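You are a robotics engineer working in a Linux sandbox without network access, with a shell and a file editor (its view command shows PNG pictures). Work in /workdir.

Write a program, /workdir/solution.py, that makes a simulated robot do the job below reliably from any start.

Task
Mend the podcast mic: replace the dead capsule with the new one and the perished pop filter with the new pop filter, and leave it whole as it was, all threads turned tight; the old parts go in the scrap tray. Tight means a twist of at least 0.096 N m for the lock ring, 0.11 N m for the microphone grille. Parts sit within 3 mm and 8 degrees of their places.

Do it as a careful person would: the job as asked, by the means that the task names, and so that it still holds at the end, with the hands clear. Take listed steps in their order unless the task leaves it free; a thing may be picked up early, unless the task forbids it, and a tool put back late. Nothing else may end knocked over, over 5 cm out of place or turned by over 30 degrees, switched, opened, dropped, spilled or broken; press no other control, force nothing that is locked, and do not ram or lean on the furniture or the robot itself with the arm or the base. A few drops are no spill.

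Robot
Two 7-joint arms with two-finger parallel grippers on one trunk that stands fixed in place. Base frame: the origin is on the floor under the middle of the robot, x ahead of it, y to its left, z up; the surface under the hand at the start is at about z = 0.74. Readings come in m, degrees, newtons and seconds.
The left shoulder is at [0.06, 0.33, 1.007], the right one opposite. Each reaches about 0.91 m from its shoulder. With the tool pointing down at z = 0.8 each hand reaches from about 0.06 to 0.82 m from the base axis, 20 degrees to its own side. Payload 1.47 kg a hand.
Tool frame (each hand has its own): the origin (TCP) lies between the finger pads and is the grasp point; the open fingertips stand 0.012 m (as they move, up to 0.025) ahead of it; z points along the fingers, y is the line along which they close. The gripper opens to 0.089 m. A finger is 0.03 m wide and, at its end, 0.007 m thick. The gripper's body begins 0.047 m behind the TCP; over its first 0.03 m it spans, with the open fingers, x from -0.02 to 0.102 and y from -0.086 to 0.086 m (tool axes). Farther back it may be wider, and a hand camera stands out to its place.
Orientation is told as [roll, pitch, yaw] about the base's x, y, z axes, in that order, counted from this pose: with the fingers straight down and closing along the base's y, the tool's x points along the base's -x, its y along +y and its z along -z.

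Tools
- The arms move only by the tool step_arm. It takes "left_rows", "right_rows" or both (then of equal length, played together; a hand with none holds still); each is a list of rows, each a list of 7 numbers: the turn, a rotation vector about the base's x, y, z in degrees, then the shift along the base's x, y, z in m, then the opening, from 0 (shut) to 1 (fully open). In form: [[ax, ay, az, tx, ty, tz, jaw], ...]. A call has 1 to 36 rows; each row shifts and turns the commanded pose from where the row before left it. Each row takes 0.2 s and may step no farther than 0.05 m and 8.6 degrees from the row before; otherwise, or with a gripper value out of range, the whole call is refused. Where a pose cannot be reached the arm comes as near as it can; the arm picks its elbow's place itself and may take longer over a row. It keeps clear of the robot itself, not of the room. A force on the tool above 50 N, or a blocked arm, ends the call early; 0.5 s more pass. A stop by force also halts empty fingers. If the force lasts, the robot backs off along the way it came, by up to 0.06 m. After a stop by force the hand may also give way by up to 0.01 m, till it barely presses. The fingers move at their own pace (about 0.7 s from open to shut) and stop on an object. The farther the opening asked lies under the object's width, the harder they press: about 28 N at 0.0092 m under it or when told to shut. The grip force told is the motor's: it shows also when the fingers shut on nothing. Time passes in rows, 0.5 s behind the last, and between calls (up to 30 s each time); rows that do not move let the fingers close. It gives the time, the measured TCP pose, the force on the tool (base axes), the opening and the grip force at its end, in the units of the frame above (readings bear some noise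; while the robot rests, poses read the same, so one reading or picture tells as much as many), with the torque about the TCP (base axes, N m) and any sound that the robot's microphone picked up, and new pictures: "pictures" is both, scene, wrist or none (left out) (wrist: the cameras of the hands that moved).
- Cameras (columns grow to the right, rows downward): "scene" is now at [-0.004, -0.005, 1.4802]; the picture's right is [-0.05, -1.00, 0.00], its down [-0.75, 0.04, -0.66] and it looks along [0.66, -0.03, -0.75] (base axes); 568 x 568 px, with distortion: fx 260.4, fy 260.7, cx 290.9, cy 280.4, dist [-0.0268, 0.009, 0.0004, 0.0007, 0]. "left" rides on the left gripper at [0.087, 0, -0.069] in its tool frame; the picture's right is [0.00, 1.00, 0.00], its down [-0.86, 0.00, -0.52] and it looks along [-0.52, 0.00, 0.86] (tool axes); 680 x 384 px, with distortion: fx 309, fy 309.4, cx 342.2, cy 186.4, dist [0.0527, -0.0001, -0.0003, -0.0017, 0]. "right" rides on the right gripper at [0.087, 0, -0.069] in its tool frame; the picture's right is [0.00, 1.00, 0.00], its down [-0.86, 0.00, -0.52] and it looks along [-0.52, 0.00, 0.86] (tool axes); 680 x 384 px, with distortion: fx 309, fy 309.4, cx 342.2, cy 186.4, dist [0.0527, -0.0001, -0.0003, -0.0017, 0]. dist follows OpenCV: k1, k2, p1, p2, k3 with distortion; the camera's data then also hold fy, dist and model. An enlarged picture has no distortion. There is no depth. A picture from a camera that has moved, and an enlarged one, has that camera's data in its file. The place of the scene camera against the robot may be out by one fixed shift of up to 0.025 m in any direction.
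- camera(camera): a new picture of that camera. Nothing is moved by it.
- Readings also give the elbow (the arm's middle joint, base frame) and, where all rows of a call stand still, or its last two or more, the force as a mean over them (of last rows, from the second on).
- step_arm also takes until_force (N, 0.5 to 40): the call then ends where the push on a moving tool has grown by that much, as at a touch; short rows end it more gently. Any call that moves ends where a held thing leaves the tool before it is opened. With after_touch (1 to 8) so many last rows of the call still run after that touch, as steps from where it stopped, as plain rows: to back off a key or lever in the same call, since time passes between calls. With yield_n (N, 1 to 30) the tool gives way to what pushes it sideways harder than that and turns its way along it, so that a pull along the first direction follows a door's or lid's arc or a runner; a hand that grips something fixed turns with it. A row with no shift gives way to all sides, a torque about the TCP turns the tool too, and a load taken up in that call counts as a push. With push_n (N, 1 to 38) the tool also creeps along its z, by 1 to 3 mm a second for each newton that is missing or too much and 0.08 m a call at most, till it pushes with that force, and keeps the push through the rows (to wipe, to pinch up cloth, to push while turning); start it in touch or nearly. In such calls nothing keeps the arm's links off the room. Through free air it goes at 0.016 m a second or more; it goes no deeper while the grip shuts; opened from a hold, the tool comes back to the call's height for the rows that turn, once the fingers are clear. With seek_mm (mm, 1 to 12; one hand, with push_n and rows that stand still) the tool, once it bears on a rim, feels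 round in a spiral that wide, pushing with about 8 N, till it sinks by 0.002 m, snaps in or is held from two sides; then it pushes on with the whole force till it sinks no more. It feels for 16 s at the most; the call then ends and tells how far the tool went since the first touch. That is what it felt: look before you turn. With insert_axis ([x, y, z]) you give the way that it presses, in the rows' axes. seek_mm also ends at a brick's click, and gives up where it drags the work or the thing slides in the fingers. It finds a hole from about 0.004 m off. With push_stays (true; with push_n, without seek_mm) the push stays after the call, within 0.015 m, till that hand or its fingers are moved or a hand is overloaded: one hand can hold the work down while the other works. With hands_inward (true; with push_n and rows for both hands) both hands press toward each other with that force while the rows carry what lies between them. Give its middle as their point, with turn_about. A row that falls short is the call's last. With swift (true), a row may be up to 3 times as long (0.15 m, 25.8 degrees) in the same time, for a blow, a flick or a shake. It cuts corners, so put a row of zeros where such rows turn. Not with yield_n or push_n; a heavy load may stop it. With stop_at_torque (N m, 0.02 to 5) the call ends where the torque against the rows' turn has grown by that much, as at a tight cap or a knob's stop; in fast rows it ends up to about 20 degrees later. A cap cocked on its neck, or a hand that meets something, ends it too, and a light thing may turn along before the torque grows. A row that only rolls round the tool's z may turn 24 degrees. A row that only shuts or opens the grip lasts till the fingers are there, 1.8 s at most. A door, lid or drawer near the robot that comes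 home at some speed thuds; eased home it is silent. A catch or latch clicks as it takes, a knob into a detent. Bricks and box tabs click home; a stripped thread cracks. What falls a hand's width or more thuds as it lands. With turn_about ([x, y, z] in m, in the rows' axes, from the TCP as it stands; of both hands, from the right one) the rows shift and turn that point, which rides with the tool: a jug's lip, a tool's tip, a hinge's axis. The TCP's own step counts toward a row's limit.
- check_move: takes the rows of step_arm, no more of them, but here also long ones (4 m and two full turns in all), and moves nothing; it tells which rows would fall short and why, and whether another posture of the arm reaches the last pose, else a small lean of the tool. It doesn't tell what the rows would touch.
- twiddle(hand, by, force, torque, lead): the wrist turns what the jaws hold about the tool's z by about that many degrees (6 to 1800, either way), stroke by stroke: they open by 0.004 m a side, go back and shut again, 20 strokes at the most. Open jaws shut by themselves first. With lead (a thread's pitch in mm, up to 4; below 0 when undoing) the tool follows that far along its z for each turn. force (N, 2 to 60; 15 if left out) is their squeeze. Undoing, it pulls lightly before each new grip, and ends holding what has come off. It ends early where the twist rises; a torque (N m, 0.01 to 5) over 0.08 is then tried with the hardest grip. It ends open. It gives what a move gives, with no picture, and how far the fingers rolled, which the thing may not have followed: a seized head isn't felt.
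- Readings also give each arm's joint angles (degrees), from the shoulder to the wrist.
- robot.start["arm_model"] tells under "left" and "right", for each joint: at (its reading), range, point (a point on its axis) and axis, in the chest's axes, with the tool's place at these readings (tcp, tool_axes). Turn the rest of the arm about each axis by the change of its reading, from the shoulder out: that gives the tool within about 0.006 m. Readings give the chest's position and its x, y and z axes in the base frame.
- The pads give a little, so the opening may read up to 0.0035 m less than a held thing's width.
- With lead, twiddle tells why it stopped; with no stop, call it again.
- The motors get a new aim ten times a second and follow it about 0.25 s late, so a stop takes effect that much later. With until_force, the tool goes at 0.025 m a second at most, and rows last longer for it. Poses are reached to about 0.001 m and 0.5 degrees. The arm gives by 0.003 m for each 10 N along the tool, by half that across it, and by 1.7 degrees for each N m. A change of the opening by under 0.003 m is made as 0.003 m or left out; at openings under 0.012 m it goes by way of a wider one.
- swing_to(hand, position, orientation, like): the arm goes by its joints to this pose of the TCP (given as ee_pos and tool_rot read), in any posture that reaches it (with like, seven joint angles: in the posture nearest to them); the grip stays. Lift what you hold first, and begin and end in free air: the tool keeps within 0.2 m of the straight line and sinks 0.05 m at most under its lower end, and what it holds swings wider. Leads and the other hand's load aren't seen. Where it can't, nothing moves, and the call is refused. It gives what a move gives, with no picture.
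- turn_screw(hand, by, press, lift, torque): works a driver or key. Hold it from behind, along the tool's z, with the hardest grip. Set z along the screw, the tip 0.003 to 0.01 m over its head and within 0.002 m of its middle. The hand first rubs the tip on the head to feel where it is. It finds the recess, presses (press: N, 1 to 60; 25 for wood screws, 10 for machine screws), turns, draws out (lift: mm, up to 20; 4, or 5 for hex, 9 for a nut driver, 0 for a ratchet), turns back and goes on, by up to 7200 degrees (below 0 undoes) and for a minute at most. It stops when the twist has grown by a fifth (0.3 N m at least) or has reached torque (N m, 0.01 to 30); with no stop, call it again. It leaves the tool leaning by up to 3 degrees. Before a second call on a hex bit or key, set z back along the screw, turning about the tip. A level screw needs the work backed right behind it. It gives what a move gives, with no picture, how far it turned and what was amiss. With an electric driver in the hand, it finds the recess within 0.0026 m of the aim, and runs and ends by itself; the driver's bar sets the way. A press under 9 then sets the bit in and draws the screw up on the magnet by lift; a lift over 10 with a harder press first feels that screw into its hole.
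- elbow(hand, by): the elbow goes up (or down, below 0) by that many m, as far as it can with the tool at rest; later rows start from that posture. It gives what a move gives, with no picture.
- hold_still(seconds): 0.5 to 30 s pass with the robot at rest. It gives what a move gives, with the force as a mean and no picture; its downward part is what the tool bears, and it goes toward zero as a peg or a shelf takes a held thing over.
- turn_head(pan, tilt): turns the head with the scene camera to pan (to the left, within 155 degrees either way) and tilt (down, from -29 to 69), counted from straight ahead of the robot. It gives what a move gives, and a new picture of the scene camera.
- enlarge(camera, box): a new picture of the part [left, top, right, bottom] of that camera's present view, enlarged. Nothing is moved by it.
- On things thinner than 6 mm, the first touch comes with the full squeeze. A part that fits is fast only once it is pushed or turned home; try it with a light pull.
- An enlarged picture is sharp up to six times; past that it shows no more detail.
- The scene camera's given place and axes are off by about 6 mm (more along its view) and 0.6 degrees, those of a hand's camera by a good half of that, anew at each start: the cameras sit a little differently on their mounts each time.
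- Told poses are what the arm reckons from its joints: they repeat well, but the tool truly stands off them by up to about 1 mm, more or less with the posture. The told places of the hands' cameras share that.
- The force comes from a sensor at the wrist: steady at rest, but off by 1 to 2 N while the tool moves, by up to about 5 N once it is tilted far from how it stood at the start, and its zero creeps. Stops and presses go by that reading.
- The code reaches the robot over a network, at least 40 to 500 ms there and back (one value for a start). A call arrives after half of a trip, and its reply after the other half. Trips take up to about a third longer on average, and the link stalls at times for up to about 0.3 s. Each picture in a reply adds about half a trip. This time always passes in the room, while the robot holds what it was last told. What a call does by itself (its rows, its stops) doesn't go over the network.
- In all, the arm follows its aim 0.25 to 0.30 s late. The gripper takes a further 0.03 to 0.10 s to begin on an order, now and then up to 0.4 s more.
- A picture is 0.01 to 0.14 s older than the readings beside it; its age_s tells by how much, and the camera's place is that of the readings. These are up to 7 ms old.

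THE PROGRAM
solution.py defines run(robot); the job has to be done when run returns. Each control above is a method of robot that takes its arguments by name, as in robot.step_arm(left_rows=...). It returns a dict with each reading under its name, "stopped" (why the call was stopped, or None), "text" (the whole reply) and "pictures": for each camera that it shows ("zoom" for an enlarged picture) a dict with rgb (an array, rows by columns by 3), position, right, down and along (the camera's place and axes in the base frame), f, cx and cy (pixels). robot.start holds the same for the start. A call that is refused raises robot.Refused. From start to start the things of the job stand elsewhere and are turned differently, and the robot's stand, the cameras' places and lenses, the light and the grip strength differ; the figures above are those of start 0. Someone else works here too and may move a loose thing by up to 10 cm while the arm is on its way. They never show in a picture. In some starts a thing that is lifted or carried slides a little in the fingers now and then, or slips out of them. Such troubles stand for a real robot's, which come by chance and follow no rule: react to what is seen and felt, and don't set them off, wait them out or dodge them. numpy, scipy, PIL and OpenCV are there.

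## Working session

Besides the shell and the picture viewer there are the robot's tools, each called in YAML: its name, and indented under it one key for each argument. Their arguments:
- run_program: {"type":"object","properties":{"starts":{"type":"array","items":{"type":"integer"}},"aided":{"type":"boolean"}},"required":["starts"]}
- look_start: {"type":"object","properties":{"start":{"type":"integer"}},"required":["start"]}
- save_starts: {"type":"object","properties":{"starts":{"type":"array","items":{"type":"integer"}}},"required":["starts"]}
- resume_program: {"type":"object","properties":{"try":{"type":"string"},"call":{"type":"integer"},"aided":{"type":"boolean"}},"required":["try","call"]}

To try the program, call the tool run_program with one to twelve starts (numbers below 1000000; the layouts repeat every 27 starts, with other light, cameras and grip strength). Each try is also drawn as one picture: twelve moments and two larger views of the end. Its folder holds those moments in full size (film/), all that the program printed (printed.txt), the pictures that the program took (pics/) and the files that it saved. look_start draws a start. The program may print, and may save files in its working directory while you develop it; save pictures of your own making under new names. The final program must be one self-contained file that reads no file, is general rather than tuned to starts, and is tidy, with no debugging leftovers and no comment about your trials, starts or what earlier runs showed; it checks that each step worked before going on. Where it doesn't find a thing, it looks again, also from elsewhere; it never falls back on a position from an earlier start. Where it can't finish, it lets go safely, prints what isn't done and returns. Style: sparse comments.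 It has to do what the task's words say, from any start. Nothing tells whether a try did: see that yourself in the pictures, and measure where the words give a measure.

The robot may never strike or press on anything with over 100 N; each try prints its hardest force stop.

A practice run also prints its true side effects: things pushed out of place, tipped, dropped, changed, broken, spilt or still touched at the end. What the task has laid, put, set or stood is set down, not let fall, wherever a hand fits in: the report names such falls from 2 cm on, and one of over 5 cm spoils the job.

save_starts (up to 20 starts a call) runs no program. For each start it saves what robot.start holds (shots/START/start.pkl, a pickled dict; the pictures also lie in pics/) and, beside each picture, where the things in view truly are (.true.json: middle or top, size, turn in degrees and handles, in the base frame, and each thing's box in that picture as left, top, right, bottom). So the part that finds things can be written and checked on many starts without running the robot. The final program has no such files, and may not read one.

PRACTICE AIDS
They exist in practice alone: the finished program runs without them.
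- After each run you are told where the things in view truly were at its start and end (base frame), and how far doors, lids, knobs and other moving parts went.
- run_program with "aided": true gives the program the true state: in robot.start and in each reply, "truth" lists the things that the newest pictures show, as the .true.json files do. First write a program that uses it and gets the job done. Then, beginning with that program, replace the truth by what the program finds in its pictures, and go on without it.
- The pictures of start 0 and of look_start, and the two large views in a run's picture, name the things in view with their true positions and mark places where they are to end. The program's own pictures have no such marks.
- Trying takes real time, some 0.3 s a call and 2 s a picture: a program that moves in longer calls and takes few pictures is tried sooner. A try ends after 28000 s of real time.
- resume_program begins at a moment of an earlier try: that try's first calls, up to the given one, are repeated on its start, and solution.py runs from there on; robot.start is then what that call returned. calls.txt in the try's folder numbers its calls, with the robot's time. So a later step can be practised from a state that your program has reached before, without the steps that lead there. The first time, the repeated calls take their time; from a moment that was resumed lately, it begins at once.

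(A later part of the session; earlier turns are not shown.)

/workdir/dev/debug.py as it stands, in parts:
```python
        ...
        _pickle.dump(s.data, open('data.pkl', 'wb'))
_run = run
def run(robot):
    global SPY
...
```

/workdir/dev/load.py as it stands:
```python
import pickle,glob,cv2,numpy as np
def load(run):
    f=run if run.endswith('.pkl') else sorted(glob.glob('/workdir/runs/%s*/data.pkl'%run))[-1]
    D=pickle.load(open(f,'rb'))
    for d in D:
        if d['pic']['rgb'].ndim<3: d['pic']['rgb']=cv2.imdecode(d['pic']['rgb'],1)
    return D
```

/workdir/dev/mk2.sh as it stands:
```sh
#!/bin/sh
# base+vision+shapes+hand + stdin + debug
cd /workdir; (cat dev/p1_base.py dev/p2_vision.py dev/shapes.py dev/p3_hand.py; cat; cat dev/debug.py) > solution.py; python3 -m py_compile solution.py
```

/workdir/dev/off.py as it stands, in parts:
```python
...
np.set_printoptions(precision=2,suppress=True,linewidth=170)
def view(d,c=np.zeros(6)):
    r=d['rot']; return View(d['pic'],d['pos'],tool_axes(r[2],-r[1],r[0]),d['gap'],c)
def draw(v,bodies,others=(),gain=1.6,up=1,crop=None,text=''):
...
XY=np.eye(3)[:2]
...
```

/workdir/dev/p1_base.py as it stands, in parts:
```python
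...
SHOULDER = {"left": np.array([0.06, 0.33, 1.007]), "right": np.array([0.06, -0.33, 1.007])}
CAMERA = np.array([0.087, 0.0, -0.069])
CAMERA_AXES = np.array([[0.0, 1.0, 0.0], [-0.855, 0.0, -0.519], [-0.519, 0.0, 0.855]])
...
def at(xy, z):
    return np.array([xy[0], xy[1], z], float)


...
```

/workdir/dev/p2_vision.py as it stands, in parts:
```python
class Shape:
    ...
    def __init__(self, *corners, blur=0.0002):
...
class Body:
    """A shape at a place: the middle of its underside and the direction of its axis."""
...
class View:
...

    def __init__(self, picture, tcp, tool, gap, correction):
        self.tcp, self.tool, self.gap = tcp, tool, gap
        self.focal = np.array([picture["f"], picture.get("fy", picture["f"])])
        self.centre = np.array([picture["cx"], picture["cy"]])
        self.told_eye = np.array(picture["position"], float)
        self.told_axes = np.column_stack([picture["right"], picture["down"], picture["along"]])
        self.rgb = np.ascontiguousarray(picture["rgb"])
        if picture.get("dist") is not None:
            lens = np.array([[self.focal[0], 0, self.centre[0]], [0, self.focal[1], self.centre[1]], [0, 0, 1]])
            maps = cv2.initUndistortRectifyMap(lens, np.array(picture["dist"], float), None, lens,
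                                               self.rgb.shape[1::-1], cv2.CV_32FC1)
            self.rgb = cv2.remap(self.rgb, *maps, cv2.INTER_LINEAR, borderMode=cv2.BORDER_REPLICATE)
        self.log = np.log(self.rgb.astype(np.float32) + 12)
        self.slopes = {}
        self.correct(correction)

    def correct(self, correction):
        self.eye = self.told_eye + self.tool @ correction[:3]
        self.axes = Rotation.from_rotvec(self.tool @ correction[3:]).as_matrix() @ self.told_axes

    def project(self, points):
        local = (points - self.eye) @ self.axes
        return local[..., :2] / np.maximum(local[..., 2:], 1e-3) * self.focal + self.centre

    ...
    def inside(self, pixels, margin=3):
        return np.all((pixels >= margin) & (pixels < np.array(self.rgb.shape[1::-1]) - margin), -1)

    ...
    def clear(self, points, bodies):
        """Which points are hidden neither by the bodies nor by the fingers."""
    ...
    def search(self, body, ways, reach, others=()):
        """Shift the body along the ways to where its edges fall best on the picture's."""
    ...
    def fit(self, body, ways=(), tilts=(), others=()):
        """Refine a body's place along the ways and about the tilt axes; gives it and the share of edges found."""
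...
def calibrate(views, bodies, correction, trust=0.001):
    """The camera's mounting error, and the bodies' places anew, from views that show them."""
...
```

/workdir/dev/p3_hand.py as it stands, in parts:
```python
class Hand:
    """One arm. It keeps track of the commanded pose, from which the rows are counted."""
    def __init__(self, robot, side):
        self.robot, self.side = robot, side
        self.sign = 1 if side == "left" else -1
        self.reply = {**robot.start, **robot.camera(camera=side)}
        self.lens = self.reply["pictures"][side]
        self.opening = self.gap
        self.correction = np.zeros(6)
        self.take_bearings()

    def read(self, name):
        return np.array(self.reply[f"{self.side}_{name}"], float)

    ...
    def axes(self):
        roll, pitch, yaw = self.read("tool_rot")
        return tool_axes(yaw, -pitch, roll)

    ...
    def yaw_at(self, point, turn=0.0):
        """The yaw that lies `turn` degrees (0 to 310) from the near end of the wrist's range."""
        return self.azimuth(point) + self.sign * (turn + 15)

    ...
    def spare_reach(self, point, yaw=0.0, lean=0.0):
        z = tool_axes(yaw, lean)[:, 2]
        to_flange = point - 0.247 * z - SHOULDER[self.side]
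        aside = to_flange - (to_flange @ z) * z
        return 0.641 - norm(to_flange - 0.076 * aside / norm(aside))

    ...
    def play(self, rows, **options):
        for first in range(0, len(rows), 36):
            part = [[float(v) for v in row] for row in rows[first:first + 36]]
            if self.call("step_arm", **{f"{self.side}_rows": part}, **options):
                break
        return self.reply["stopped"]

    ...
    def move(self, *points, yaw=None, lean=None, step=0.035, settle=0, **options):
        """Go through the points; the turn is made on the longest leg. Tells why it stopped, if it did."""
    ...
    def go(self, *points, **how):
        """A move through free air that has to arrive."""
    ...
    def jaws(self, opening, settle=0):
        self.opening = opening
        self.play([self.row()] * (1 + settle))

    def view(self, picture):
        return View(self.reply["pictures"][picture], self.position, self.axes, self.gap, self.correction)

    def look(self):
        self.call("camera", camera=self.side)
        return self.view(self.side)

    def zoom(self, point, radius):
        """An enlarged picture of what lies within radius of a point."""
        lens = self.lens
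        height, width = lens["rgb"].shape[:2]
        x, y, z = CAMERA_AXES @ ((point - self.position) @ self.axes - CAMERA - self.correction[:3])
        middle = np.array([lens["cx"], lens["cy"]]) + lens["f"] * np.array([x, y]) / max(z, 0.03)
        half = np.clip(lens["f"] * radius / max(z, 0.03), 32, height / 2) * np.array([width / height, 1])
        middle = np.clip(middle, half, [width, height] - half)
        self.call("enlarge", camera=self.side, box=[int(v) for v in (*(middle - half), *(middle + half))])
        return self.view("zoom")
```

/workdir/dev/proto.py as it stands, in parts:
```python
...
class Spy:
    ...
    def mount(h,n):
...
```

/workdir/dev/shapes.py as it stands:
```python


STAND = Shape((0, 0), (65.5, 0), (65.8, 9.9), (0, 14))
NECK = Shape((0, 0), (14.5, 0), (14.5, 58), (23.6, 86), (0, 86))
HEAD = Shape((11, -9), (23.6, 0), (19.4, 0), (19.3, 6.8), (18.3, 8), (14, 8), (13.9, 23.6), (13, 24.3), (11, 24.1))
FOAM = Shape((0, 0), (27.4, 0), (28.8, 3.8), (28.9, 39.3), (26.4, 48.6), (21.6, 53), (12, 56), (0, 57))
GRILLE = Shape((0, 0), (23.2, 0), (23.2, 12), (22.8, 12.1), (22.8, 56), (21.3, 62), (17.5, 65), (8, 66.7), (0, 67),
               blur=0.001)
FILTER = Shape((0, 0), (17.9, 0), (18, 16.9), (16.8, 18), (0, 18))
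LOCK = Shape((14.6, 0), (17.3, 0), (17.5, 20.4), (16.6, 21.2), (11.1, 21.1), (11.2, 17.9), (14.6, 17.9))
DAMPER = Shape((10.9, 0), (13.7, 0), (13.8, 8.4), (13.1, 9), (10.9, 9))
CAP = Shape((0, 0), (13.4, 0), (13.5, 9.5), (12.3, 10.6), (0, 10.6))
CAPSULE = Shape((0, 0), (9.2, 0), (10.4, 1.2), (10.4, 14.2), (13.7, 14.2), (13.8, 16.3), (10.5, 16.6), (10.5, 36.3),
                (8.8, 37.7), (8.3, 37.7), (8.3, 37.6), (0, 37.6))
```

```bash
cd /workdir; cat > /tmp/t5.py <<'EOF'
exec(open('/workdir/dev/off.py').read())
import re
D=load('027'); m=np.array([0.5513,-0.0384])
V=[view(d) for d in D if d['tag']=='mic']
c0=np.array([-7.18,-4.27,9.44,-0.55,-1.3,-0.76])/1000
for I in ((0,1,2),(0,1,2,3),(4,5,6)):
    B=[Body(STAND,at(m,.74)),Body(GRILLE,at(m,.826))]
    c,B,q=calibrate([V[i] for i in I],B,c0); print(I,c*1000,[(b.foot[:2]-m)*1000 for b in B],q)
for d in D:
    if d['tag'] in('mic','open','grip'):
        v=view(d,c); g=Body(GRILLE,at(m,.826)); b=v.search(Body(STAND,at(m,.74)),XY,0.004,[g]); b,q=v.fit(b,XY,others=[g,Body(NECK,b.foot)]); g,q2=v.fit(Body(GRILLE,at(b.foot,.826)),XY)
        print(d['tag'],'yaw',d['rot'][2],'tcp',(d['pos'][:2]-m)*1000,'stand',(b.foot[:2]-m)*1000,round(q,2),'grille',(g.foot[:2]-m)*1000,round(q2,2),'in tool',((g.middle-v.tcp)@v.tool)[:2]*1000,d['gap'])
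EOF
python3 /tmp/t5.py; grep step_arm runs/027_start7/log.txt | sed -n '10,22p' | sed 's/step_arm//; s/@.*//'
```

```text
(0, 1, 2) [-6.53 -4.19 10.15 -0.66 -3.79 -0.13] [array([1.03, 1.32]), array([0.97, 1.41])] 0.8620037807183365
(0, 1, 2, 3) [-6.62 -4.24 10.19 -0.77 -3.53 -0.02] [array([1.  , 1.31]), array([0.93, 1.36])] 0.8438818565400844
(4, 5, 6) [-6.71 -4.29 10.06 -0.31 -2.65 -0.58] [array([0.9 , 1.24]), array([0.74, 1.28])] 0.8552507095553453
mic yaw 15.9 tcp [-0.2  0.1] stand [0.93 1.13] 0.99 grille [0.86 1.19] 0.71 in tool [-1.79  1.08] 0.0888
mic yaw -74.4 tcp [ 0.1 -0.2] stand [1.08 1.24] 0.95 grille [0.9 1.4] 0.77 in tool [1.64 1.36] 0.0888
mic yaw -164.3 tcp [-0.7  0.2] stand [1.02 1.55] 0.97 grille [1.51 1.44] 0.85 in tool [ 2.93 -0.59] 0.0888
mic yaw 105.7 tcp [-0.2 -0.1] stand [1.07 1.24] 0.88 grille [0.9  1.21] 0.74 in tool [-0.97 -1.42] 0.0888
mic yaw -164.4 tcp [-0.6 -0.1] stand [0.82 1.18] 0.97 grille [1.46 1.12] 0.9 in tool [ 2.15 -0.46] 0.0888
mic yaw -74.2 tcp [ 0.2 -0.2] stand [0.73 1.44] 0.97 grille [0.63 1.45] 0.73 in tool [1.31 0.86] 0.0888
mic yaw 15.8 tcp [ 0.  -0.2] stand [1.05 1.25] 0.99 grille [0.95 1.31] 0.72 in tool [-1.32  1.35] 0.0888
open yaw 15.7 tcp [-0.5  0.1] stand [0.64 1.39] 0.92 grille [0.3 1.4] 0.86 in tool [-1.15  1.06] 0.0568
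grip yaw 16.0 tcp [-1.   2.3] stand [0.93 1.12] 0.92 grille [0.59 0.96] 0.8 in tool [-1.13 -1.76] 0.0452
open yaw -29.3 tcp [0.2 0.1] stand [0.8  1.29] 0.98 grille [0.29 1.51] 0.88 in tool [0.67 1.25] 0.0564
grip yaw -29.2 tcp [0.6 1.7] stand [0.72 1.31] 1.0 grille [0.42 1.45] 0.83 in tool [ 0.1  -0.42] 0.0464
open yaw -74.3 tcp [0.1 0.3] stand [0.76 1.5 ] 0.96 grille [0.76 1.83] 0.8 in tool [1.32 1.07] 0.0564
grip yaw -74.2 tcp [0.6 0.4] stand [0.74 1.46] 0.96 grille [1.12 1.2 ] 0.76 in tool [0.63 0.72] 0.0452
open yaw -119.4 tcp [ 0.  -0.1] stand [0.87 1.44] 0.96 grille [0.67 1.16] 0.77 in tool [ 1.45 -0.03] 0.0568
grip yaw -119.3 tcp [-1.2  0.7] stand [0.94 1.54] 0.96 grille [0.8  1.13] 0.78 in tool [1.38 1.57] 0.0464
open yaw -164.1 tcp [0.3 0.2] stand [0.94 1.42] 0.94 grille [0.86 1.26] 0.84 in tool [ 0.88 -0.83] 0.0564
grip yaw -163.9 tcp [-0.4  2.2] stand [0.8  1.25] 0.95 grille [0.68 1.21] 0.8 in tool [0.79 1.34] 0.0452
open yaw 150.8 tcp [-0.1  0.1] stand [1.19 1.25] 0.94 grille [0.84 1.54] 0.79 in tool [ 0.12 -1.74] 0.0564
grip yaw 150.9 tcp [0.5 1.8] stand [1.08 1.21] 0.93 grille [0.82 1.62] 0.74 in tool [0.34 0.06] 0.0464
open yaw 105.8 tcp [-0.1  0.1] stand [0.84 1.09] 0.92 grille [1.02 1.28] 0.82 in tool [-0.84 -1.37] 0.0564
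grip yaw 105.8 tcp [0.4 0.2] stand [0.73 1.19] 0.91 grille [1.16 1.51] 0.76 in tool [-1.06 -1.04] 0.0452
open yaw 65.6 tcp [0.1 0.3] stand [0.81 1.02] 0.88 grille [0.84 1.49] 0.8 in tool [-1.42 -0.15] 0.0568
grip yaw 65.7 tcp [-0.9  0.8] stand [1.04 0.88] 0.89 grille [1.15 1.44] 0.77 in tool [-1.45 -1.6 ] 0.0464
open yaw -164.3 tcp [0.1 0.1] stand [1.16 1.34] 0.93 grille [1.05 1.18] 0.84 in tool [ 1.24 -0.78] 0.0564
grip yaw -164.0 tcp [-0.5  2.1] stand [1.05 1.36] 0.96 grille [0.92 1.29] 0.8 in tool [1.14 1.22] 0.0452
open yaw -74.1 tcp [-0.3 -0.2] stand [0.66 1.49] 0.89 grille [0.51 1.99] 0.79 in tool [1.83 1.38] 0.0568
grip yaw -74.2 tcp [ 0.3 -0.3] stand [0.82 1.43] 0.95 grille [1.14 1.14] 0.74 in tool [1.1  1.17] 0.0452
open yaw 15.8 tcp [-0.5  0.3] stand [0.77 1.34] 0.93 grille [0.5  1.51] 0.83 in tool [-1.29  0.84] 0.0568
grip yaw 16.0 tcp [-0.8  2. ] stand [0.94 1.18] 0.95 grille [0.73 1.11] 0.78 in tool [-1.2  -1.36] 0.0452
mic yaw 15.5 tcp [0.  0.3] stand [0.78 1.06] 0.97 grille [0.44 0.94] 0.77 in tool [-0.44  0.02] 0.0564
25 68.7  R n4 turn[0.0,-0.0,-0.0] shift[0.0,0.0,0.1] jaw0.0570 -> p[0.5508,-0.0383,0.8749] r[-0.1,0.1,15.7] F[0.0,0.1,0.2] M[-0.02,0.0,0.0] gap0.0568 g0.0 j[154,-69,-91,95,-69,87,-127] 
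27 71.2  R n3 turn[0.0,0.0,0.0] shift[0.0,0.0,0.0] jaw0.0400 -> p[0.5503,-0.0361,0.8754] r[0.1,-0.1,16.0] F[-0.1,4.0,1.0] M[-0.11,0.02,-0.02] gap0.0452 g16.2 j[154,-69,-91,95,-69,87,-127] 
29 72.8  R n1 turn[0.0,0.0,0.0] shift[0.0,0.0,0.0] jaw0.0570 -> p[0.5511,-0.0383,0.8747] r[0.1,-0.1,15.6] F[0.0,0.4,0.5] M[-0.06,-0.02,0.0] gap0.0564 g0.1 j[154,-69,-91,95,-69,87,-127] 
30 74.5  R n5 turn[0.0,-0.0,-45.0] shift[0.1,0.0,0.0] jaw0.0570 -> p[0.5515,-0.0383,0.8751] r[0.1,-0.2,-29.3] F[0.2,0.6,0.2] M[-0.09,0.02,0.0] gap0.0564 g0.0 j[154,-64,-95,95,-65,83,-84] 
32 76.7  R n3 turn[0.0,0.0,0.0] shift[0.0,0.0,0.0] jaw0.0400 -> p[0.5519,-0.0367,0.8755] r[0.4,-0.2,-29.2] F[4.5,5.2,0.0] M[-0.11,0.02,-0.01] gap0.0464 g16.6 j[154,-64,-95,95,-65,83,-84] 
34 78.8  R n1 turn[0.0,0.0,0.0] shift[0.0,0.0,0.0] jaw0.0570 -> p[0.552,-0.0366,0.8755] r[0.3,-0.2,-29.2] F[0.0,0.3,-0.1] M[-0.03,-0.02,0.0] gap0.0564 g0.1 j[155,-64,-95,95,-65,83,-84] 
35 80.6  R n5 turn[0.0,0.0,-45.0] shift[0.0,0.0,0.0] jaw0.0570 -> p[0.5514,-0.0381,0.8754] r[-0.1,-0.1,-74.3] F[0.1,0.4,0.3] M[-0.05,0.01,0.0] gap0.0564 g0.0 j[155,-60,-99,96,-60,79,-40] 
37 82.5  R n3 turn[0.0,0.0,0.0] shift[0.0,0.0,0.0] jaw0.0400 -> p[0.5519,-0.038,0.8755] r[0.0,0.0,-74.2] F[0.4,0.4,0.2] M[-0.07,-0.01,0.0] gap0.0452 g16.4 j[155,-60,-99,96,-60,79,-40] 
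39 84.1  R n1 turn[0.0,0.0,0.0] shift[0.0,0.0,0.0] jaw0.0570 -> p[0.5518,-0.038,0.8755] r[0.0,0.0,-74.2] F[-0.1,0.4,0.1] M[-0.06,-0.02,0.0] gap0.0568 g0.1 j[155,-60,-99,96,-60,79,-40] 
40 85.8  R n5 turn[0.0,-0.0,-45.0] shift[0.0,-0.1,-0.1] jaw0.0570 -> p[0.5513,-0.0385,0.8753] r[0.0,-0.1,-119.4] F[0.0,0.5,0.4] M[-0.06,-0.01,0.0] gap0.0568 g0.0 j[156,-54,-104,96,-55,75,2] 
42 88.0  R n3 turn[0.0,0.0,0.0] shift[0.0,0.0,0.0] jaw0.0400 -> p[0.5501,-0.0377,0.8757] r[-0.1,-0.1,-119.3] F[-2.1,1.7,1.9] M[-0.1,0.06,-0.03] gap0.0464 g16.7 j[156,-54,-104,96,-55,75,2] 
44 89.6  R n1 turn[0.0,0.0,0.0] shift[0.0,0.0,0.0] jaw0.0570 -> p[0.551,-0.039,0.8747] r[-0.2,-0.1,-119.3] F[0.5,0.5,0.3] M[-0.06,0.06,0.0] gap0.0564 g0.0 j[156,-54,-104,96,-55,75,2] 
45 91.4  R n5 turn[0.0,-0.0,-45.0] shift[0.0,0.0,0.0] jaw0.0570 -> p[0.5516,-0.0382,0.8754] r[-0.1,-0.2,-164.1] F[0.1,0.4,0.3] M[-0.05,0.0,0.01] gap0.0564 g0.1 j[158,-49,-109,96,-49,71,44] 
```

```bash
cd /workdir; cat > /tmp/t6.py <<'EOF'
exec(open('/workdir/dev/off.py').read())
for run,sel in (('027',lambda i,d:d['tag'] in('open',)),('026',lambda i,d:3<=i<=12),('022_start7',lambda i,d:i in(0,1,2,3,6,8,10,32,40)),('022_start1',lambda i,d:i in(0,1,2,3,6,8,10)),('022_start5',lambda i,d:i in(0,1,2,3,6,8,10))):
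    D=load(run); print(run)
    for i,d in enumerate(D):
        if sel(i,d):
            v=view(d); R=v.tool.T@v.told_axes@CAMERA_AXES
            print('  ',d['side'][0],d['pos'],d['rot'],'tool',((v.told_eye-v.tcp)@v.tool-CAMERA)*1000,'base',(v.told_eye-v.tcp-v.tool@CAMERA)*1000,'rot',Rotation.from_matrix(R).as_rotvec(degrees=True))
EOF
python3 /tmp/t6.py
```

```text
027
   r [ 0.55 -0.04  0.87] [-0.1  0.1 15.7] tool [-1.07 -1.25 -1.75] base [ 1.37 -0.91  1.75] rot [ 0.03  0.07 -0.11]
   r [ 0.55 -0.04  0.88] [  0.1  -0.2 -29.3] tool [-1.77 -0.6  -1.6 ] base [ 1.24 -1.39  1.6 ] rot [-0.02  0.13 -0.14]
   r [ 0.55 -0.04  0.88] [ -0.1  -0.1 -74.3] tool [-1.71  0.51 -1.85] base [ 0.96 -1.5   1.85] rot [-0.04  0.14 -0.11]
   r [ 0.55 -0.04  0.88] [   0.    -0.1 -119.4] tool [-0.86  1.33 -1.65] base [ 0.73 -1.4   1.65] rot [-0.05  0.08 -0.1 ]
   r [ 0.55 -0.04  0.88] [  -0.1   -0.2 -164.1] tool [ 0.21  1.29 -1.61] base [ 0.56 -1.18  1.6 ] rot [-0.04  0.12 -0.11]
   r [ 0.55 -0.04  0.88] [  0.1   0.  150.8] tool [ 1.12  0.37 -1.6 ] base [ 0.8  -0.86  1.6 ] rot [-0.01  0.19 -0.12]
   r [ 0.55 -0.04  0.88] [ -0.1   0.  105.8] tool [ 1.2  -0.73 -1.8 ] base [ 1.03 -0.95  1.8 ] rot [ 0.01  0.2  -0.09]
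   r [ 0.55 -0.04  0.87] [-0.1  0.1 65.6] tool [ 0.35 -1.26 -1.65] base [ 1.   -0.83  1.65] rot [ 0.06  0.11 -0.13]
   r [ 0.55 -0.04  0.88] [   0.    -0.1 -164.3] tool [ 0.44  1.14 -1.75] base [ 0.73 -0.97  1.75] rot [-0.05  0.11 -0.08]
   r [ 0.55 -0.04  0.88] [  0.    0.2 -74.1] tool [-1.58  0.66 -1.4 ] base [ 1.07 -1.34  1.4 ] rot [-0.01  0.04 -0.05]
   r [ 0.55 -0.04  0.88] [ 0.2  0.  15.8] tool [-1.15 -1.23 -1.7 ] base [ 1.45 -0.88  1.7 ] rot [ 0.05  0.12 -0.08]
026
   r [0.62 0.03 0.95] [-0.1 -0.1 17.8] tool [ 0.39  0.77 -1.15] base [-0.61  0.62  1.15] rot [0.06 0.01 0.1 ]
   r [0.62 0.03 0.95] [ -0.2  -0.1 -72.2] tool [ 0.79 -0.9  -1.15] base [-1.1   0.48  1.15] rot [-0.07  0.11  0.07]
   r [0.62 0.03 0.95] [   0.    -0.1 -162.3] tool [-1.21 -1.13 -1.25] base [-1.5   0.71  1.25] rot [-0.05  0.23 -0.01]
   r [0.62 0.03 0.95] [  0.   -0.2 107.9] tool [-1.16  0.59 -1.4 ] base [-0.91  0.92  1.4 ] rot [0.08 0.17 0.07]
   r [0.62 0.03 0.89] [   0.1   -0.1 -162.1] tool [-1.05 -0.55 -1.55] base [-1.17  0.21  1.55] rot [0.   0.21 0.09]
   r [0.62 0.03 0.89] [  0.2   0.  -72.3] tool [ 0.21 -0.68 -1.4 ] base [-0.72 -0.01  1.4 ] rot [-0.09  0.07  0.1 ]
   r [0.62 0.03 0.89] [-0.2 -0.2 17.5] tool [ 0.34  0.32 -1.41] base [-0.42  0.2   1.4 ] rot [-0.01  0.08  0.17]
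   r [0.62 0.03 1.05] [ 0.3 -1.  17.7] tool [ 0.48  1.06 -1.13] base [-0.79  0.86  1.13] rot [0.08 0.04 0.07]
   r [ 0.53 -0.    0.88] [  0.4 -36.1  17.6] tool [-0.36  0.7  -1.35] base [-0.69  0.51  1.31] rot [0.02 0.02 0.05]
   r [0.47 0.11 0.85] [  0.  -26.   30.4] tool [-0.37  0.92 -1.29] base [-0.67  0.68  1.32] rot [0.09 0.01 0.06]
022_start7
   l [0.4  0.14 1.03] [-0.1 -0.1  0. ] tool [-0.02  0.28 -1.15] base [0.02 0.28 1.15] rot [-0.    0.11 -0.11]
   l [0.4  0.36 1.03] [-0.2 -0.1  0. ] tool [ 0.08 -0.34 -1.05] base [-0.08 -0.34  1.05] rot [-0.13  0.14 -0.11]
   r [ 0.4  -0.14  1.03] [-0.1  0.1 -0.1] tool [-0.98 -1.07 -1.65] base [ 0.98 -1.07  1.65] rot [-0.04  0.01 -0.17]
   r [ 0.4  -0.36  1.03] [0.2 0.  0. ] tool [-1.6  -0.65 -1.7 ] base [ 1.6  -0.66  1.7 ] rot [ 0.19  0.09 -0.06]
   r [ 0.55 -0.04  0.96] [-0.1  0.1 26. ] tool [-0.53 -1.51 -1.35] base [ 1.14 -1.12  1.35] rot [ 0.05  0.05 -0.07]
   r [ 0.55 -0.04  0.95] [ -0.2   0.1 -64.2] tool [-1.89  0.18 -1.65] base [ 1.   -1.62  1.65] rot [-0.03  0.12 -0.22]
   r [ 0.55 -0.04  0.95] [  -0.1    0.1 -154.3] tool [ 0.23  1.74 -1.35] base [ 0.96 -1.47  1.35] rot [-0.03  0.1  -0.13]
   r [ 0.55 -0.04  0.91] [ 0.  -0.1 25.9] tool [-0.87 -1.58 -1.55] base [ 1.47 -1.05  1.55] rot [ 0.05  0.12 -0.11]
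   r [ 0.55 -0.04  0.92] [ 0.1 -0.2 25.7] tool [-1.18 -1.62 -2.  ] base [ 1.76 -0.96  2.  ] rot [ 0.07  0.13 -0.13]
022_start1
   l [0.4  0.14 1.03] [0.1 0.1 0.1] tool [ 0.12 -0.03 -0.75] base [-0.12 -0.03  0.75] rot [0.18 0.07 0.11]
   l [0.4  0.36 1.03] [-0.2  0.   0. ] tool [-0.2  -0.04 -0.8 ] base [ 0.2  -0.04  0.8 ] rot [-0.09  0.14 -0.01]
   r [ 0.4  -0.14  1.03] [ 0.2  0.  -0.1] tool [-0.9  -0.81 -1.1 ] base [ 0.9  -0.81  1.1 ] rot [ 0.1   0.11 -0.02]
   r [ 0.4  -0.36  1.03] [ 0.2 -0.1  0. ] tool [-1.72 -0.75 -1.55] base [ 1.72 -0.76  1.55] rot [0.11 0.17 0.1 ]
   l [0.62 0.1  0.95] [ -0.2  -0.2 -17.3] tool [ 0.27 -0.06 -1.01] base [-0.28  0.03  1.  ] rot [0.05 0.03 0.05]
   l [0.62 0.1  0.95] [ 0.   0.  72.6] tool [-0.37  0.2  -1.1 ] base [-0.08  0.42  1.1 ] rot [0.02 0.15 0.11]
   l [0.62 0.1  0.96] [  0.   -0.1 162.5] tool [-0.62 -0.01 -0.95] base [-0.59  0.2   0.95] rot [-0.04  0.13  0.17]
022_start5
   l [0.4  0.14 1.03] [0.1 0.2 0. ] tool [-0.16  0.32 -0.4 ] base [0.16 0.32 0.4 ] rot [ 0.05 -0.02  0.02]
   l [0.4  0.36 1.03] [-0.1  0.   0. ] tool [-0.1  -0.72 -0.6 ] base [ 0.1  -0.72  0.6 ] rot [-0.11  0.16 -0.03]
   r [ 0.4  -0.14  1.03] [ 0.  -0.1  0. ] tool [ 0.08 -0.6  -1.75] base [-0.08 -0.6   1.75] rot [ 0.07  0.23 -0.03]
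   r [ 0.4  -0.36  1.03] [0.1 0.  0.1] tool [-0.1  -0.63 -1.5 ] base [ 0.1  -0.63  1.5 ] rot [0.14 0.17 0.05]
   l [0.49 0.04 0.95] [  0.1  -0.1 -28.4] tool [-0.04  0.33 -0.75] base [0.19 0.27 0.75] rot [ 0.06  0.12 -0.04]
   l [0.49 0.04 0.95] [ 0.1 -0.1 61.5] tool [-0.35  0.46 -0.65] base [-0.24  0.52  0.65] rot [-0.    0.09  0.08]
   l [0.49 0.04 0.95] [ -0.2   0.1 151.6] tool [-1.05 -0.04 -0.85] base [-0.91  0.53  0.85] rot [-0.04  0.18  0.01]
```

```bash
cd /workdir
python3 - <<'EOF'
s=open('/workdir/dev/p2_vision.py').read()
s=s.replace('''    def __init__(self, picture, tcp, tool, gap, correction):
        self.tcp, self.tool, self.gap = tcp, tool, gap
''','''    def __init__(self, picture, tcp, tool, gap, mount, correction):
        self.tcp, self.tool, self.gap, self.mount = tcp, tool, gap, mount
''').replace('''        self.told_eye = np.array(picture["position"], float)
        self.told_axes = np.column_stack([picture["right"], picture["down"], picture["along"]])
''','').replace('''        self.eye = self.told_eye + self.tool @ correction[:3]
        self.axes = Rotation.from_rotvec(self.tool @ correction[3:]).as_matrix() @ self.told_axes
''','''        place, axes = self.mount
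        self.eye = self.tcp + self.tool @ (place + correction[:3])
        self.axes = self.tool @ Rotation.from_rotvec(correction[3:]).as_matrix() @ axes
''')
open('/workdir/dev/p2_vision.py','w').write(s)
s=open('/workdir/dev/p3_hand.py').read()
s=s.replace('''        self.opening = self.gap
''','''        self.mount = ((self.lens["position"] - self.position) @ self.axes,
                      self.axes.T @ np.column_stack([self.lens[k] for k in ("right", "down", "along")]))
        self.opening = self.gap
''').replace("self.gap, self.correction)","self.gap, self.mount, self.correction)").replace("CAMERA_AXES @ ((point - self.position) @ self.axes - CAMERA - self.correction[:3])","((point - self.position) @ self.axes - self.mount[0] - self.correction[:3]) @ self.mount[1]")
open('/workdir/dev/p3_hand.py','w').write(s)
s=open('/workdir/dev/p1_base.py').read()
s=''.join(l for l in s.splitlines(True) if not l.startswith('CAMERA'))
open('/workdir/dev/p1_base.py','w').write(s)
s=open('/workdir/dev/off.py').read()
s=s.replace("def view(d,c=np.zeros(6)):","CAMERA=np.array([0.087,0,-0.069]); CAMERA_AXES=np.array([[0.0,1.0,0.0],[-0.855,0.0,-0.5186],[-0.5186,0.0,0.855]])\ndef view(d,c=None):\n    c=d.get('correction',np.zeros(6)) if c is None else c").replace("d['gap'],c)","d['gap'],d.get('mount',(CAMERA,CAMERA_AXES.T)),c)")
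open('/workdir/dev/off.py','w').write(s)
s=open('/workdir/dev/debug.py').read()
s=s.replace("_run = run\n",'''_view = Hand.view
def _hview(self, picture):
    self.robot.data[-1].update(mount=self.mount, correction=self.correction.copy(), mat=getattr(self, 'mat', None)); return _view(self, picture)
Hand.view = _hview
_run = run
''')
open('/workdir/dev/debug.py','w').write(s)
EOF
python3 /tmp/t2.py | grep -v foam; grep -v extra runs/022_start1/printed.txt | head -4; grep -v extra runs/022_start5/printed.txt | head -5
dev/mk2.sh <<'EOF'


def run(robot):
    T=robot.truth; m=np.array(T['podcast mic']['centre'][:2])
    h=max((Hand(robot,s) for s in SHOULDER),key=lambda h:h.spare_reach(at(m,0.95)))
    o=Hand(robot,'left' if h.side=='right' else 'right'); o.go([0.36,o.sign*0.4,1.03])
    h.opening=0.075; h.go(at(m,0.955),yaw=h.yaw_at(m,20),settle=1)
    def state():
        h.look(); f=T['foam windshield']; k=T['podcast mic']; return 'foam z%.3f t%d mic %s y%d t%d'%(f['centre'][2],f['tilt'],k['centre'],k['yaw'],k['tilt'])
    for z,sq in ((0.885,0.052),(0.885,0.050),(0.885,0.048),(0.885,0.044),(0.905,0.048),(0.905,0.04)):
        h.go(at(m,z),settle=1); f0=h.read('ft_force')[2]; h.jaws(sq); F=[]; g=(h.gap,float(h.read('gripper_force')))
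        for k in range(4):
            h.move(at(m,z+0.002*(k+1)),settle=1); F.append(round(float(h.read('ft_force')[2]-f0),1))
        print(z,sq,g,F,h.gap,h.read('gripper_force'),state())
        h.move(at(m,z),step=0.003); h.jaws(0.075); print('      ',state())
EOF
```

```text
(3, 4, 5, 6) [-1.44  0.14  4.53  0.68  4.88  0.46] [array([617.03,  26.85]), array([617.22,  26.9 ])] 0.9618988132417239
(3, 4, 5) [-1.57 -0.14  4.4   0.62  5.28 -1.52] [array([616.92,  26.83]), array([617.14,  26.82])] 0.9684123025768911
(7, 8, 9) [-1.46  0.09  4.16  0.19  5.81 -0.2 ] [array([617.11,  27.19]), array([617.23,  27.25])] 0.976679104477612
1 [ 3.91 -1.75  0.3  -0.31 -7.09  0.18] [array([-0.23,  0.36]), array([-0.03,  0.5 ])] 0.9546875
5 [ 1.34 -2.14 -4.17 -5.32 -1.   -0.33] [array([-0.09, -0.13]), array([ 0.08, -0.23])] 0.9699842022116903
    gripped grille zoom [-0.86 -0.13  0.98] tilt [-1.03  0.16] 0.85 truth [-0.04 -0.45  1.1 ] 0
    pulled grille zoom [-0.7  -0.22  0.82] tilt [-1.08  0.47] 0.85 truth [-0.57  0.4   1.3 ] 0
7 [-7.32 -4.1   8.01 -0.57 -0.06 -1.15] [array([0.08, 0.04]), array([0.16, 0.07])] 0.9934747145187602
    gripped grille zoom [0.82 0.01 0.89] tilt [0.52 0.2 ] 0.82 truth [ 0.41 -0.2   2.  ] 0
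    pulled grille zoom [0.84 0.22 1.02] tilt [ 0.24 -0.45] 0.85 truth [0.28 0.26 2.4 ] 0
    carried grille [0.36 0.19 2.31] tilt [-0.65  0.16] 0.86 truth [ 0.97 -0.36  1.91] 0
    gripped old filter zoom [-0.89 -0.02  1.38] tilt [0.3  0.99] 0.95 truth [-0.1  -0.18 -0.6 ] 0
    pulled old filter zoom [-0.64  0.13  1.2 ] tilt [ 0.   -0.24] 0.84 truth [ 0.62  0.17 -0.  ] 0
    carried old filter [-1.9   0.12  2.48] tilt [0.79 0.23] 0.82 truth [1.04 0.01 0.19] 0
    gripped lock zoom [0.47 0.08 0.96] tilt [-0.18 -0.06] 0.91 truth [-0.16 -0.03  0.9 ] 0
    pulled lock zoom [0.49 0.08 0.92] tilt [ 0.   -0.05] 0.95 truth [-0.43 -0.38  1.1 ] 0
    carried lock [0.05 0.07 1.39] tilt [0.24 0.24] 0.93 truth [-0.08 -0.07  1.2 ] 0
    gripped damper zoom [ 0.82  0.12 -0.19] tilt [-0.87 -0.25] 0.79 truth [0.88 0.26 0.1 ] 0
    pulled damper zoom [0.47 0.1  0.09] tilt [ 0.22 -0.1 ] 0.99 truth [ 0.21  0.49 -0.2 ] 0
hand left [0.619 0.098] 0.07869596020441727
{'cap': array([0.51, 0.01]), 'relay': array([0.48, 0.12]), 'foam': array([0.64, 0.24]), 'grille': array([0.46, 0.21]), 'lock': array([0.42, 0.05]), 'damper': array([0.39, 0.14])}
H 28.0 gripped foam off [-0.6 -0.7 -0.2] tilt 0 gap 0.0545 8.8 z 0.893
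H 31.3 pulled foam off [ 0.2 -1.4 58.8] tilt 0 gap 0.05 0.0 z 0.952
hand left [0.494 0.044] 0.15827414149588165
{'cap': array([ 0.39, -0.05]), 'relay': array([0.63, 0.01]), 'foam': array([ 0.56, -0.08]), 'grille': array([0.39, 0.14]), 'lock': array([0.62, 0.11]), 'damper': array([ 0.44, -0.13])}
H 29.1 gripped foam off [0.4 0.5 0.4] tilt 0 gap 0.0527 5.0 z 0.894
H 33.6 pulled foam off [-1.4 -0.5  9.8] tilt 2 gap 0.0512 1.8 z 0.951
H 36.7 carried foam off [-2.  -0.1 12.2] tilt 1 gap 0.0508 2.4 z 0.952
```

run_program:
  starts: [1,5]
  aided: true

```text
start 1: the program ran to its end; ended at 82 s after 65 calls; force stops 0; side effects: none; picture: runs/028_start1/film.png
truly, at the start (base frame, m): podcast mic middle [0.619, 0.098, 0.795], turned -51.0 degrees; new capsule middle [0.586, -0.088, 0.765], turned -32.0 degrees; new pop filter middle [0.535, -0.211, 0.755], turned 72.0 degrees; foam windshield middle [0.619, 0.098, 0.875], turned -51.0 degrees; microphone grille middle [0.619, 0.098, 0.86], turned -51.0 degrees; scrap top [0.531, 0.336, 0.744], turned -70.0 degrees; spares board middle [0.559, -0.231, 0.745], turned -89.0 degrees; scrap tray middle [0.531, 0.336, 0.752], turned -70.0 degrees
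truly, at the end (base frame, m): podcast mic middle [0.619, 0.098, 0.795], turned -51.0 degrees; new capsule middle [0.586, -0.088, 0.765], turned -32.0 degrees; new pop filter middle [0.535, -0.211, 0.755], turned 72.0 degrees; foam windshield middle [0.62, 0.098, 0.875], turned -50.0 degrees; microphone grille middle [0.619, 0.098, 0.86], turned -50.0 degrees; microphone leaflet middle [0.836, -0.025, 0.873], turned -90.0 degrees; scrap tray middle [0.531, 0.336, 0.752], turned -70.0 degrees; spares board middle [0.559, -0.231, 0.745], turned -89.0 degrees; purple synth plug middle [0.928, 0.278, 0.749], turned -90.0 degrees; purple synth plug middle [0.928, 0.315, 0.749], turned -90.0 degrees
0.885 0.052 (0.0545, 5.7) [-0.6, -1.0, -0.4, -1.8] 0.0545 5.2 foam z0.882 t0 mic [0.619, 0.098, 0.795] y-51 t0
       foam z0.875 t0 mic [0.619, 0.098, 0.795] y-51 t0
0.885 0.05 (0.054, 11.5) [-2.3, -1.2, -1.1, -2.5] 0.0545 12.9 foam z0.883 t0 mic [0.619, 0.098, 0.795] y-51 t0
       foam z0.875 t0 mic [0.619, 0.098, 0.795] y-51 t0
0.885 0.048 (0.0545, 14.8) [3.7, 0.4, -1.5, -2.7] 0.0545 14.9 foam z0.877 t0 mic [0.619, 0.098, 0.795] y-51 t0
       foam z0.875 t0 mic [0.619, 0.098, 0.795] y-51 t0
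0.885 0.044 (0.0545, 24.2) [7.4, 4.8, 2.1, -0.7] 0.0545 23.4 foam z0.875 t0 mic [0.619, 0.098, 0.795] y-51 t0
       foam z0.875 t0 mic [0.619, 0.098, 0.795] y-51 t0
0.905 0.048 (0.0545, 13.9) [-6.4, -4.9, -3.4, -2.1] 0.0547 15.6 foam z0.885 t0 mic [0.619, 0.098, 0.795] y-51 t0
       foam z0.875 t0 mic [0.619, 0.098, 0.795] y-51 t0
0.905 0.04 (0.0545, 24.3) [4.5, 2.4, -1.0, -4.1] 0.0547 25.3 foam z0.877 t0 mic [0.619, 0.098, 0.795] y-51 t0
       foam z0.875 t0 mic [0.619, 0.098, 0.795] y-51 t0
t 82 calls 66 cpu 1

start 5: the program ran to its end; ended at 87 s after 65 calls; force stops 0; side effects: none; picture: runs/028_start5/film.png
truly, at the start (base frame, m): podcast mic middle [0.494, 0.044, 0.795], turned -131.0 degrees; new capsule middle [0.498, -0.336, 0.765], turned -141.0 degrees; new pop filter middle [0.562, -0.25, 0.755], turned 170.0 degrees; foam windshield middle [0.494, 0.044, 0.875], turned -131.0 degrees; microphone grille middle [0.494, 0.044, 0.86], turned -131.0 degrees; scrap top [0.521, 0.276, 0.744], turned -52.0 degrees; spares board middle [0.545, -0.311, 0.745], turned -101.0 degrees; scrap tray middle [0.521, 0.276, 0.752], turned -52.0 degrees; microphone leaflet middle [0.836, -0.091, 0.873], turned -86.0 degrees
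truly, at the end (base frame, m): podcast mic middle [0.494, 0.044, 0.795], turned -131.0 degrees; new capsule middle [0.498, -0.336, 0.765], turned -141.0 degrees; new pop filter middle [0.562, -0.25, 0.755], turned 170.0 degrees; foam windshield middle [0.494, 0.044, 0.875], turned -126.0 degrees; microphone grille middle [0.494, 0.044, 0.86], turned -131.0 degrees; scrap top [0.521, 0.276, 0.744], turned -52.0 degrees; scrap tray middle [0.521, 0.276, 0.752], turned -52.0 degrees; spares board middle [0.545, -0.311, 0.745], turned -101.0 degrees; microphone leaflet middle [0.836, -0.091, 0.873], turned -86.0 degrees
0.885 0.052 (0.0535, 4.2) [-1.8, -0.6, -0.1, -0.7] 0.0535 4.3 foam z0.882 t0 mic [0.494, 0.044, 0.795] y-131 t0
       foam z0.875 t0 mic [0.494, 0.044, 0.795] y-131 t0
0.885 0.05 (0.0535, 10.4) [-1.2, -1.8, -2.4, -2.7] 0.0532 11.1 foam z0.883 t0 mic [0.494, 0.044, 0.795] y-131 t0
       foam z0.875 t0 mic [0.494, 0.044, 0.795] y-131 t0
0.885 0.048 (0.0527, 16.3) [4.6, 0.7, -3.2, -3.0] 0.0527 16.9 foam z0.879 t0 mic [0.494, 0.044, 0.795] y-131 t0
       foam z0.875 t0 mic [0.494, 0.044, 0.795] y-131 t0
0.885 0.044 (0.0532, 27.5) [7.5, 3.4, 0.2, -1.9] 0.0527 27.9 foam z0.875 t0 mic [0.494, 0.044, 0.795] y-131 t0
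       foam z0.875 t0 mic [0.494, 0.044, 0.795] y-131 t0
0.905 0.048 (0.0527, 16.3) [-4.4, -2.5, -5.7, -6.1] 0.0527 16.9 foam z0.883 t0 mic [0.494, 0.044, 0.795] y-131 t0
       foam z0.875 t0 mic [0.494, 0.044, 0.795] y-131 t0
0.905 0.04 (0.0527, 27.7) [11.2, 8.0, 4.1, 0.3] 0.0525 28.2 foam z0.875 t0 mic [0.494, 0.044, 0.795] y-131 t0
       foam z0.875 t0 mic [0.494, 0.044, 0.795] y-131 t0
t 86 calls 66 cpu 1
```

```bash
cd /workdir
cat > /tmp/t7.py <<'EOF'
exec(open('/workdir/dev/off.py').read()); exec(open('/workdir/dev/p3_hand.py').read())
import pickle
def feat(l): return np.stack([l[...,0]-l[...,1],l[...,2]-l[...,1],l.mean(-1)],-1)
def matof(v):
    g=np.stack(np.meshgrid(np.arange(.38,.6,.01),np.arange(-.4,.4,.01),[.74]),-1).reshape(-1,3); u=v.project(g); u=u[v.inside(u)].astype(int); return np.median(feat(v.log[u[:,1],u[:,0]]),0)
def sample(v,b,mat):
    H,W=v.rgb.shape[:2]; out=[]
    for top in (1,0):
        a=np.random.rand(300)*6.28; r=b.shape.corners[b.shape.corners[:,1]>b.shape.height*.85][:,0].max()
        if top: rr=r*(np.random.rand(300)*.75 if b.shape.corners[0,0]==0 else .87+0*a); P=b.foot+np.c_[rr*np.cos(a),rr*np.sin(a),a*0+b.shape.height]
        else: P=b.foot+np.c_[(r+.0002)*np.cos(a),(r+.0002)*np.sin(a),b.shape.height*(.55+.3*np.random.rand(300))]
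        u=v.project(P[v.clear(P,[b])]).round().astype(int)
        out.append(np.median(feat(v.log[u[:,1],u[:,0]])-mat,0) if len(u)>10 else np.zeros(3))
    return out
D=load('026'); c=np.array([-1.44,0.14,4.53,0.68,4.88,0.46])/1000; mat=matof(view(D[57],c)); print('mat',mat)
SH={'old capsule':('dead capsule',CAPSULE,.74),'damper':('damping ring',DAMPER,.74),'old filter':('perished pop filter',FILTER,.74),'cap':('resonator cap',CAP,.74),'lock':('lock ring',LOCK,.74),'foam':('foam windshield',FOAM,.74),'grille':('microphone grille',GRILLE,.74),'new capsule':('new capsule',CAPSULE,.746),'new filter':('new pop filter',FILTER,.746)}
for n,(t,s,z) in SH.items():
    R=[]
    for d in D:
        if d['tag']==n:
            v=view(d,c); b,q=v.fit(Body(s,at(d['all'][t]['centre'],z)),XY); R.append(np.r_[np.concatenate(sample(v,b,mat)),q])
    print(n,*R[1:])
for s in range(20):
    S=pickle.load(open(f'/workdir/shots/{s}/start.pkl','rb')); T={}
    for f in glob.glob(f'/workdir/shots/{s}/pics/*.true.json'):
        t=json.load(open(f)); T.update({x['name']:x for x in (t['things'] if isinstance(t,dict) else t)})
    class H: spare_reach=Hand.spare_reach
    def sp(side,p): h=H(); h.side=side; return h.spare_reach(p)
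    m=T['podcast mic']['centre']; C=lambda n:np.array(T[n]['centre']) if n in T else np.zeros(3)
    print(s,'mic',m[:2],'reach',*['%.3f'%sp(k,at(m,.95)) for k in SHOULDER],'tray',C('scrap tray')[:2],'%.3f'%sp('left',at(C('scrap tray'),.85)),'caps',C('new capsule'),'%.3f'%sp('right',at(C('new capsule'),.85)),'filt',C('new pop filter'),'%.3f'%sp('right',at(C('new pop filter'),.85)),'leaf',C('microphone leaflet')[:2],T.get('microphone leaflet',{}).get('yaw'))
EOF
python3 /tmp/t7.py
```

```text
mat [-0.01 -0.22  4.83]
old capsule [ 0.14  0.03 -0.91  0.11  0.01 -0.89  0.96] [ 0.14  0.03 -0.79  0.11  0.   -0.8   0.94] [ 0.14  0.02 -0.76  0.1   0.01 -0.69  0.94]
damper [-0.56 -0.42 -0.42 -0.38 -0.33 -0.81  0.99] [-0.56 -0.43 -0.47 -0.43 -0.35 -0.82  1.  ] [-0.56 -0.42 -0.47 -0.42 -0.33 -0.83  1.  ]
old filter [ 0.32 -0.29 -0.33  0.26 -0.24 -0.77  1.  ] [ 0.32 -0.29 -0.36  0.26 -0.26 -0.8   1.  ] [ 0.32 -0.3  -0.39  0.26 -0.23 -0.74  1.  ]
cap [ 0.09  0.04  0.44  0.07  0.   -0.08  0.99] [ 0.09  0.03  0.38  0.07  0.   -0.12  1.  ] [ 0.09  0.03  0.45  0.06  0.01 -0.02  0.99]
lock [ 0.08  0.05 -0.21  0.   -0.02 -0.32  0.91] [ 0.09  0.03 -0.49 -0.   -0.02 -0.57  0.94] [ 0.1   0.04 -0.33 -0.01 -0.02 -0.46  0.93]
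foam [ 0.33 -1.16 -0.17  0.33 -1.12 -0.24  1.  ] [ 0.33 -1.15 -0.17  0.33 -1.13 -0.12  1.  ] [ 0.33 -1.15 -0.24  0.32 -1.11 -0.34  1.  ]
grille [ 0.08  0.05 -0.09  0.    0.    0.    0.82] [ 0.08  0.06 -0.14  0.    0.    0.    0.85] [ 0.09  0.05 -0.25  0.    0.    0.    0.85]
new capsule [ 0.1   0.    0.42  0.44 -0.93 -0.61  0.98] [ 0.11  0.    0.17  0.48 -1.05 -0.86  0.98] [ 0.11  0.   -0.05  0.49 -1.04 -0.91  0.97]
new filter [-0.42  0.5  -0.32 -0.23  0.36 -0.72  0.99] [-0.42  0.49 -0.47 -0.24  0.37 -0.68  1.  ] [-0.42  0.5  -0.35 -0.27  0.39 -0.75  0.99]
0 mic [0.661, -0.014] reach -0.004 0.009 tray [0.67 0.18] 0.079 caps [ 0.55 -0.2   0.77] 0.199 filt [ 0.6  -0.25  0.76] 0.167 leaf [0. 0.] None
1 mic [0.619, 0.098] reach 0.079 -0.015 tray [0.53 0.34] 0.236 caps [ 0.59 -0.09  0.77] 0.130 filt [ 0.54 -0.21  0.76] 0.218 leaf [0. 0.] None
2 mic [0.642, 0.101] reach 0.060 -0.034 tray [0.64 0.36] 0.131 caps [ 0.65 -0.1   0.77] 0.082 filt [ 0.73 -0.13  0.76] 0.015 leaf [0. 0.] None
3 mic [0.612, 0.037] reach 0.060 0.024 tray [0.48 0.25] 0.280 caps [ 0.49 -0.27  0.77] 0.269 filt [ 0.56 -0.25  0.76] 0.204 leaf [ 0.84 -0.09] -96.0
4 mic [0.617, 0.027] reach 0.051 0.025 tray [0.61 0.3 ] 0.155 caps [ 0.57 -0.25  0.77] 0.192 filt [ 0.66 -0.18  0.76] 0.094 leaf [0. 0.] None
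5 mic [0.494, 0.044] reach 0.158 0.109 tray [0.52 0.28] 0.243 caps [ 0.5  -0.34  0.77] 0.268 filt [ 0.56 -0.25  0.76] 0.199 leaf [ 0.84 -0.09] -86.0
6 mic [0.637, 0.098] reach 0.063 -0.029 tray [0.67 0.36] 0.103 caps [ 0.76 -0.02  0.76] -0.048 filt [ 0.77 -0.17  0.76] -0.018 leaf [0. 0.] None
7 mic [0.55, -0.037] reach 0.072 0.111 tray [0.56 0.21] 0.191 caps [ 0.54 -0.38  0.77] 0.223 filt [ 0.63 -0.31  0.76] 0.139 leaf [0. 0.] None
8 mic [0.652, -0.097] reach -0.040 0.049 tray [0. 0.] 0.366 caps [ 0.71 -0.34  0.77] 0.062 filt [ 0.64 -0.44  0.76] 0.117 leaf [0. 0.] None
9 mic [0.574, -0.108] reach 0.012 0.121 tray [0.66 0.19] 0.098 caps [ 0.7  -0.25  0.77] 0.067 filt [ 0.66 -0.35  0.76] 0.113 leaf [0. 0.] None
10 mic [0.602, 0.061] reach 0.079 0.019 tray [0.64 0.32] 0.131 caps [ 0.72 -0.15  0.77] 0.023 filt [ 0.62 -0.32  0.76] 0.149 leaf [0. 0.] None
11 mic [0.591, 0.016] reach 0.068 0.052 tray [0.64 0.26] 0.123 caps [ 0.61 -0.22  0.77] 0.149 filt [ 0.55 -0.22  0.76] 0.207 leaf [0. 0.] None
12 mic [0.48, -0.022] reach 0.132 0.157 tray [0.56 0.28] 0.208 caps [ 0.58 -0.27  0.77] 0.183 filt [ 0.61 -0.21  0.76] 0.143 leaf [0. 0.] None
13 mic [0.585, -0.075] reach 0.024 0.099 tray [0. 0.] 0.366 caps [ 0.73 -0.26  0.77] 0.035 filt [ 0.63 -0.24  0.76] 0.134 leaf [0. 0.] None
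14 mic [0.658, 0.016] reach 0.012 -0.003 tray [0.64 0.22] 0.117 caps [ 0.62 -0.26  0.77] 0.141 filt [ 0.55 -0.44  0.76] 0.206 leaf [0. 0.] None
15 mic [0.643, 0.018] reach 0.026 0.009 tray [0. 0.] 0.366 caps [ 0.8  -0.17  0.76] -0.042 filt [ 0.74 -0.2   0.76] 0.016 leaf [0. 0.] None
16 mic [0.525, -0.063] reach 0.075 0.143 tray [0.54 0.23] 0.215 caps [ 0.53 -0.28  0.77] 0.237 filt [ 0.48 -0.4   0.76] 0.279 leaf [0. 0.] None
17 mic [0.675, -0.074] reach -0.046 0.021 tray [0.72 0.16] 0.032 caps [ 0.59 -0.4   0.77] 0.175 filt [ 0.59 -0.3   0.76] 0.176 leaf [0. 0.] None
18 mic [0.567, -0.109] reach 0.017 0.127 tray [0.53 0.15] 0.204 caps [ 0.62 -0.23  0.76] 0.144 filt [ 0.62 -0.37  0.76] 0.142 leaf [0. 0.] None
19 mic [0.566, 0.013] reach 0.086 0.073 tray [0.54 0.27] 0.220 caps [ 0.61 -0.25  0.77] 0.154 filt [ 0.55 -0.35  0.76] 0.213 leaf [0. 0.] None
```

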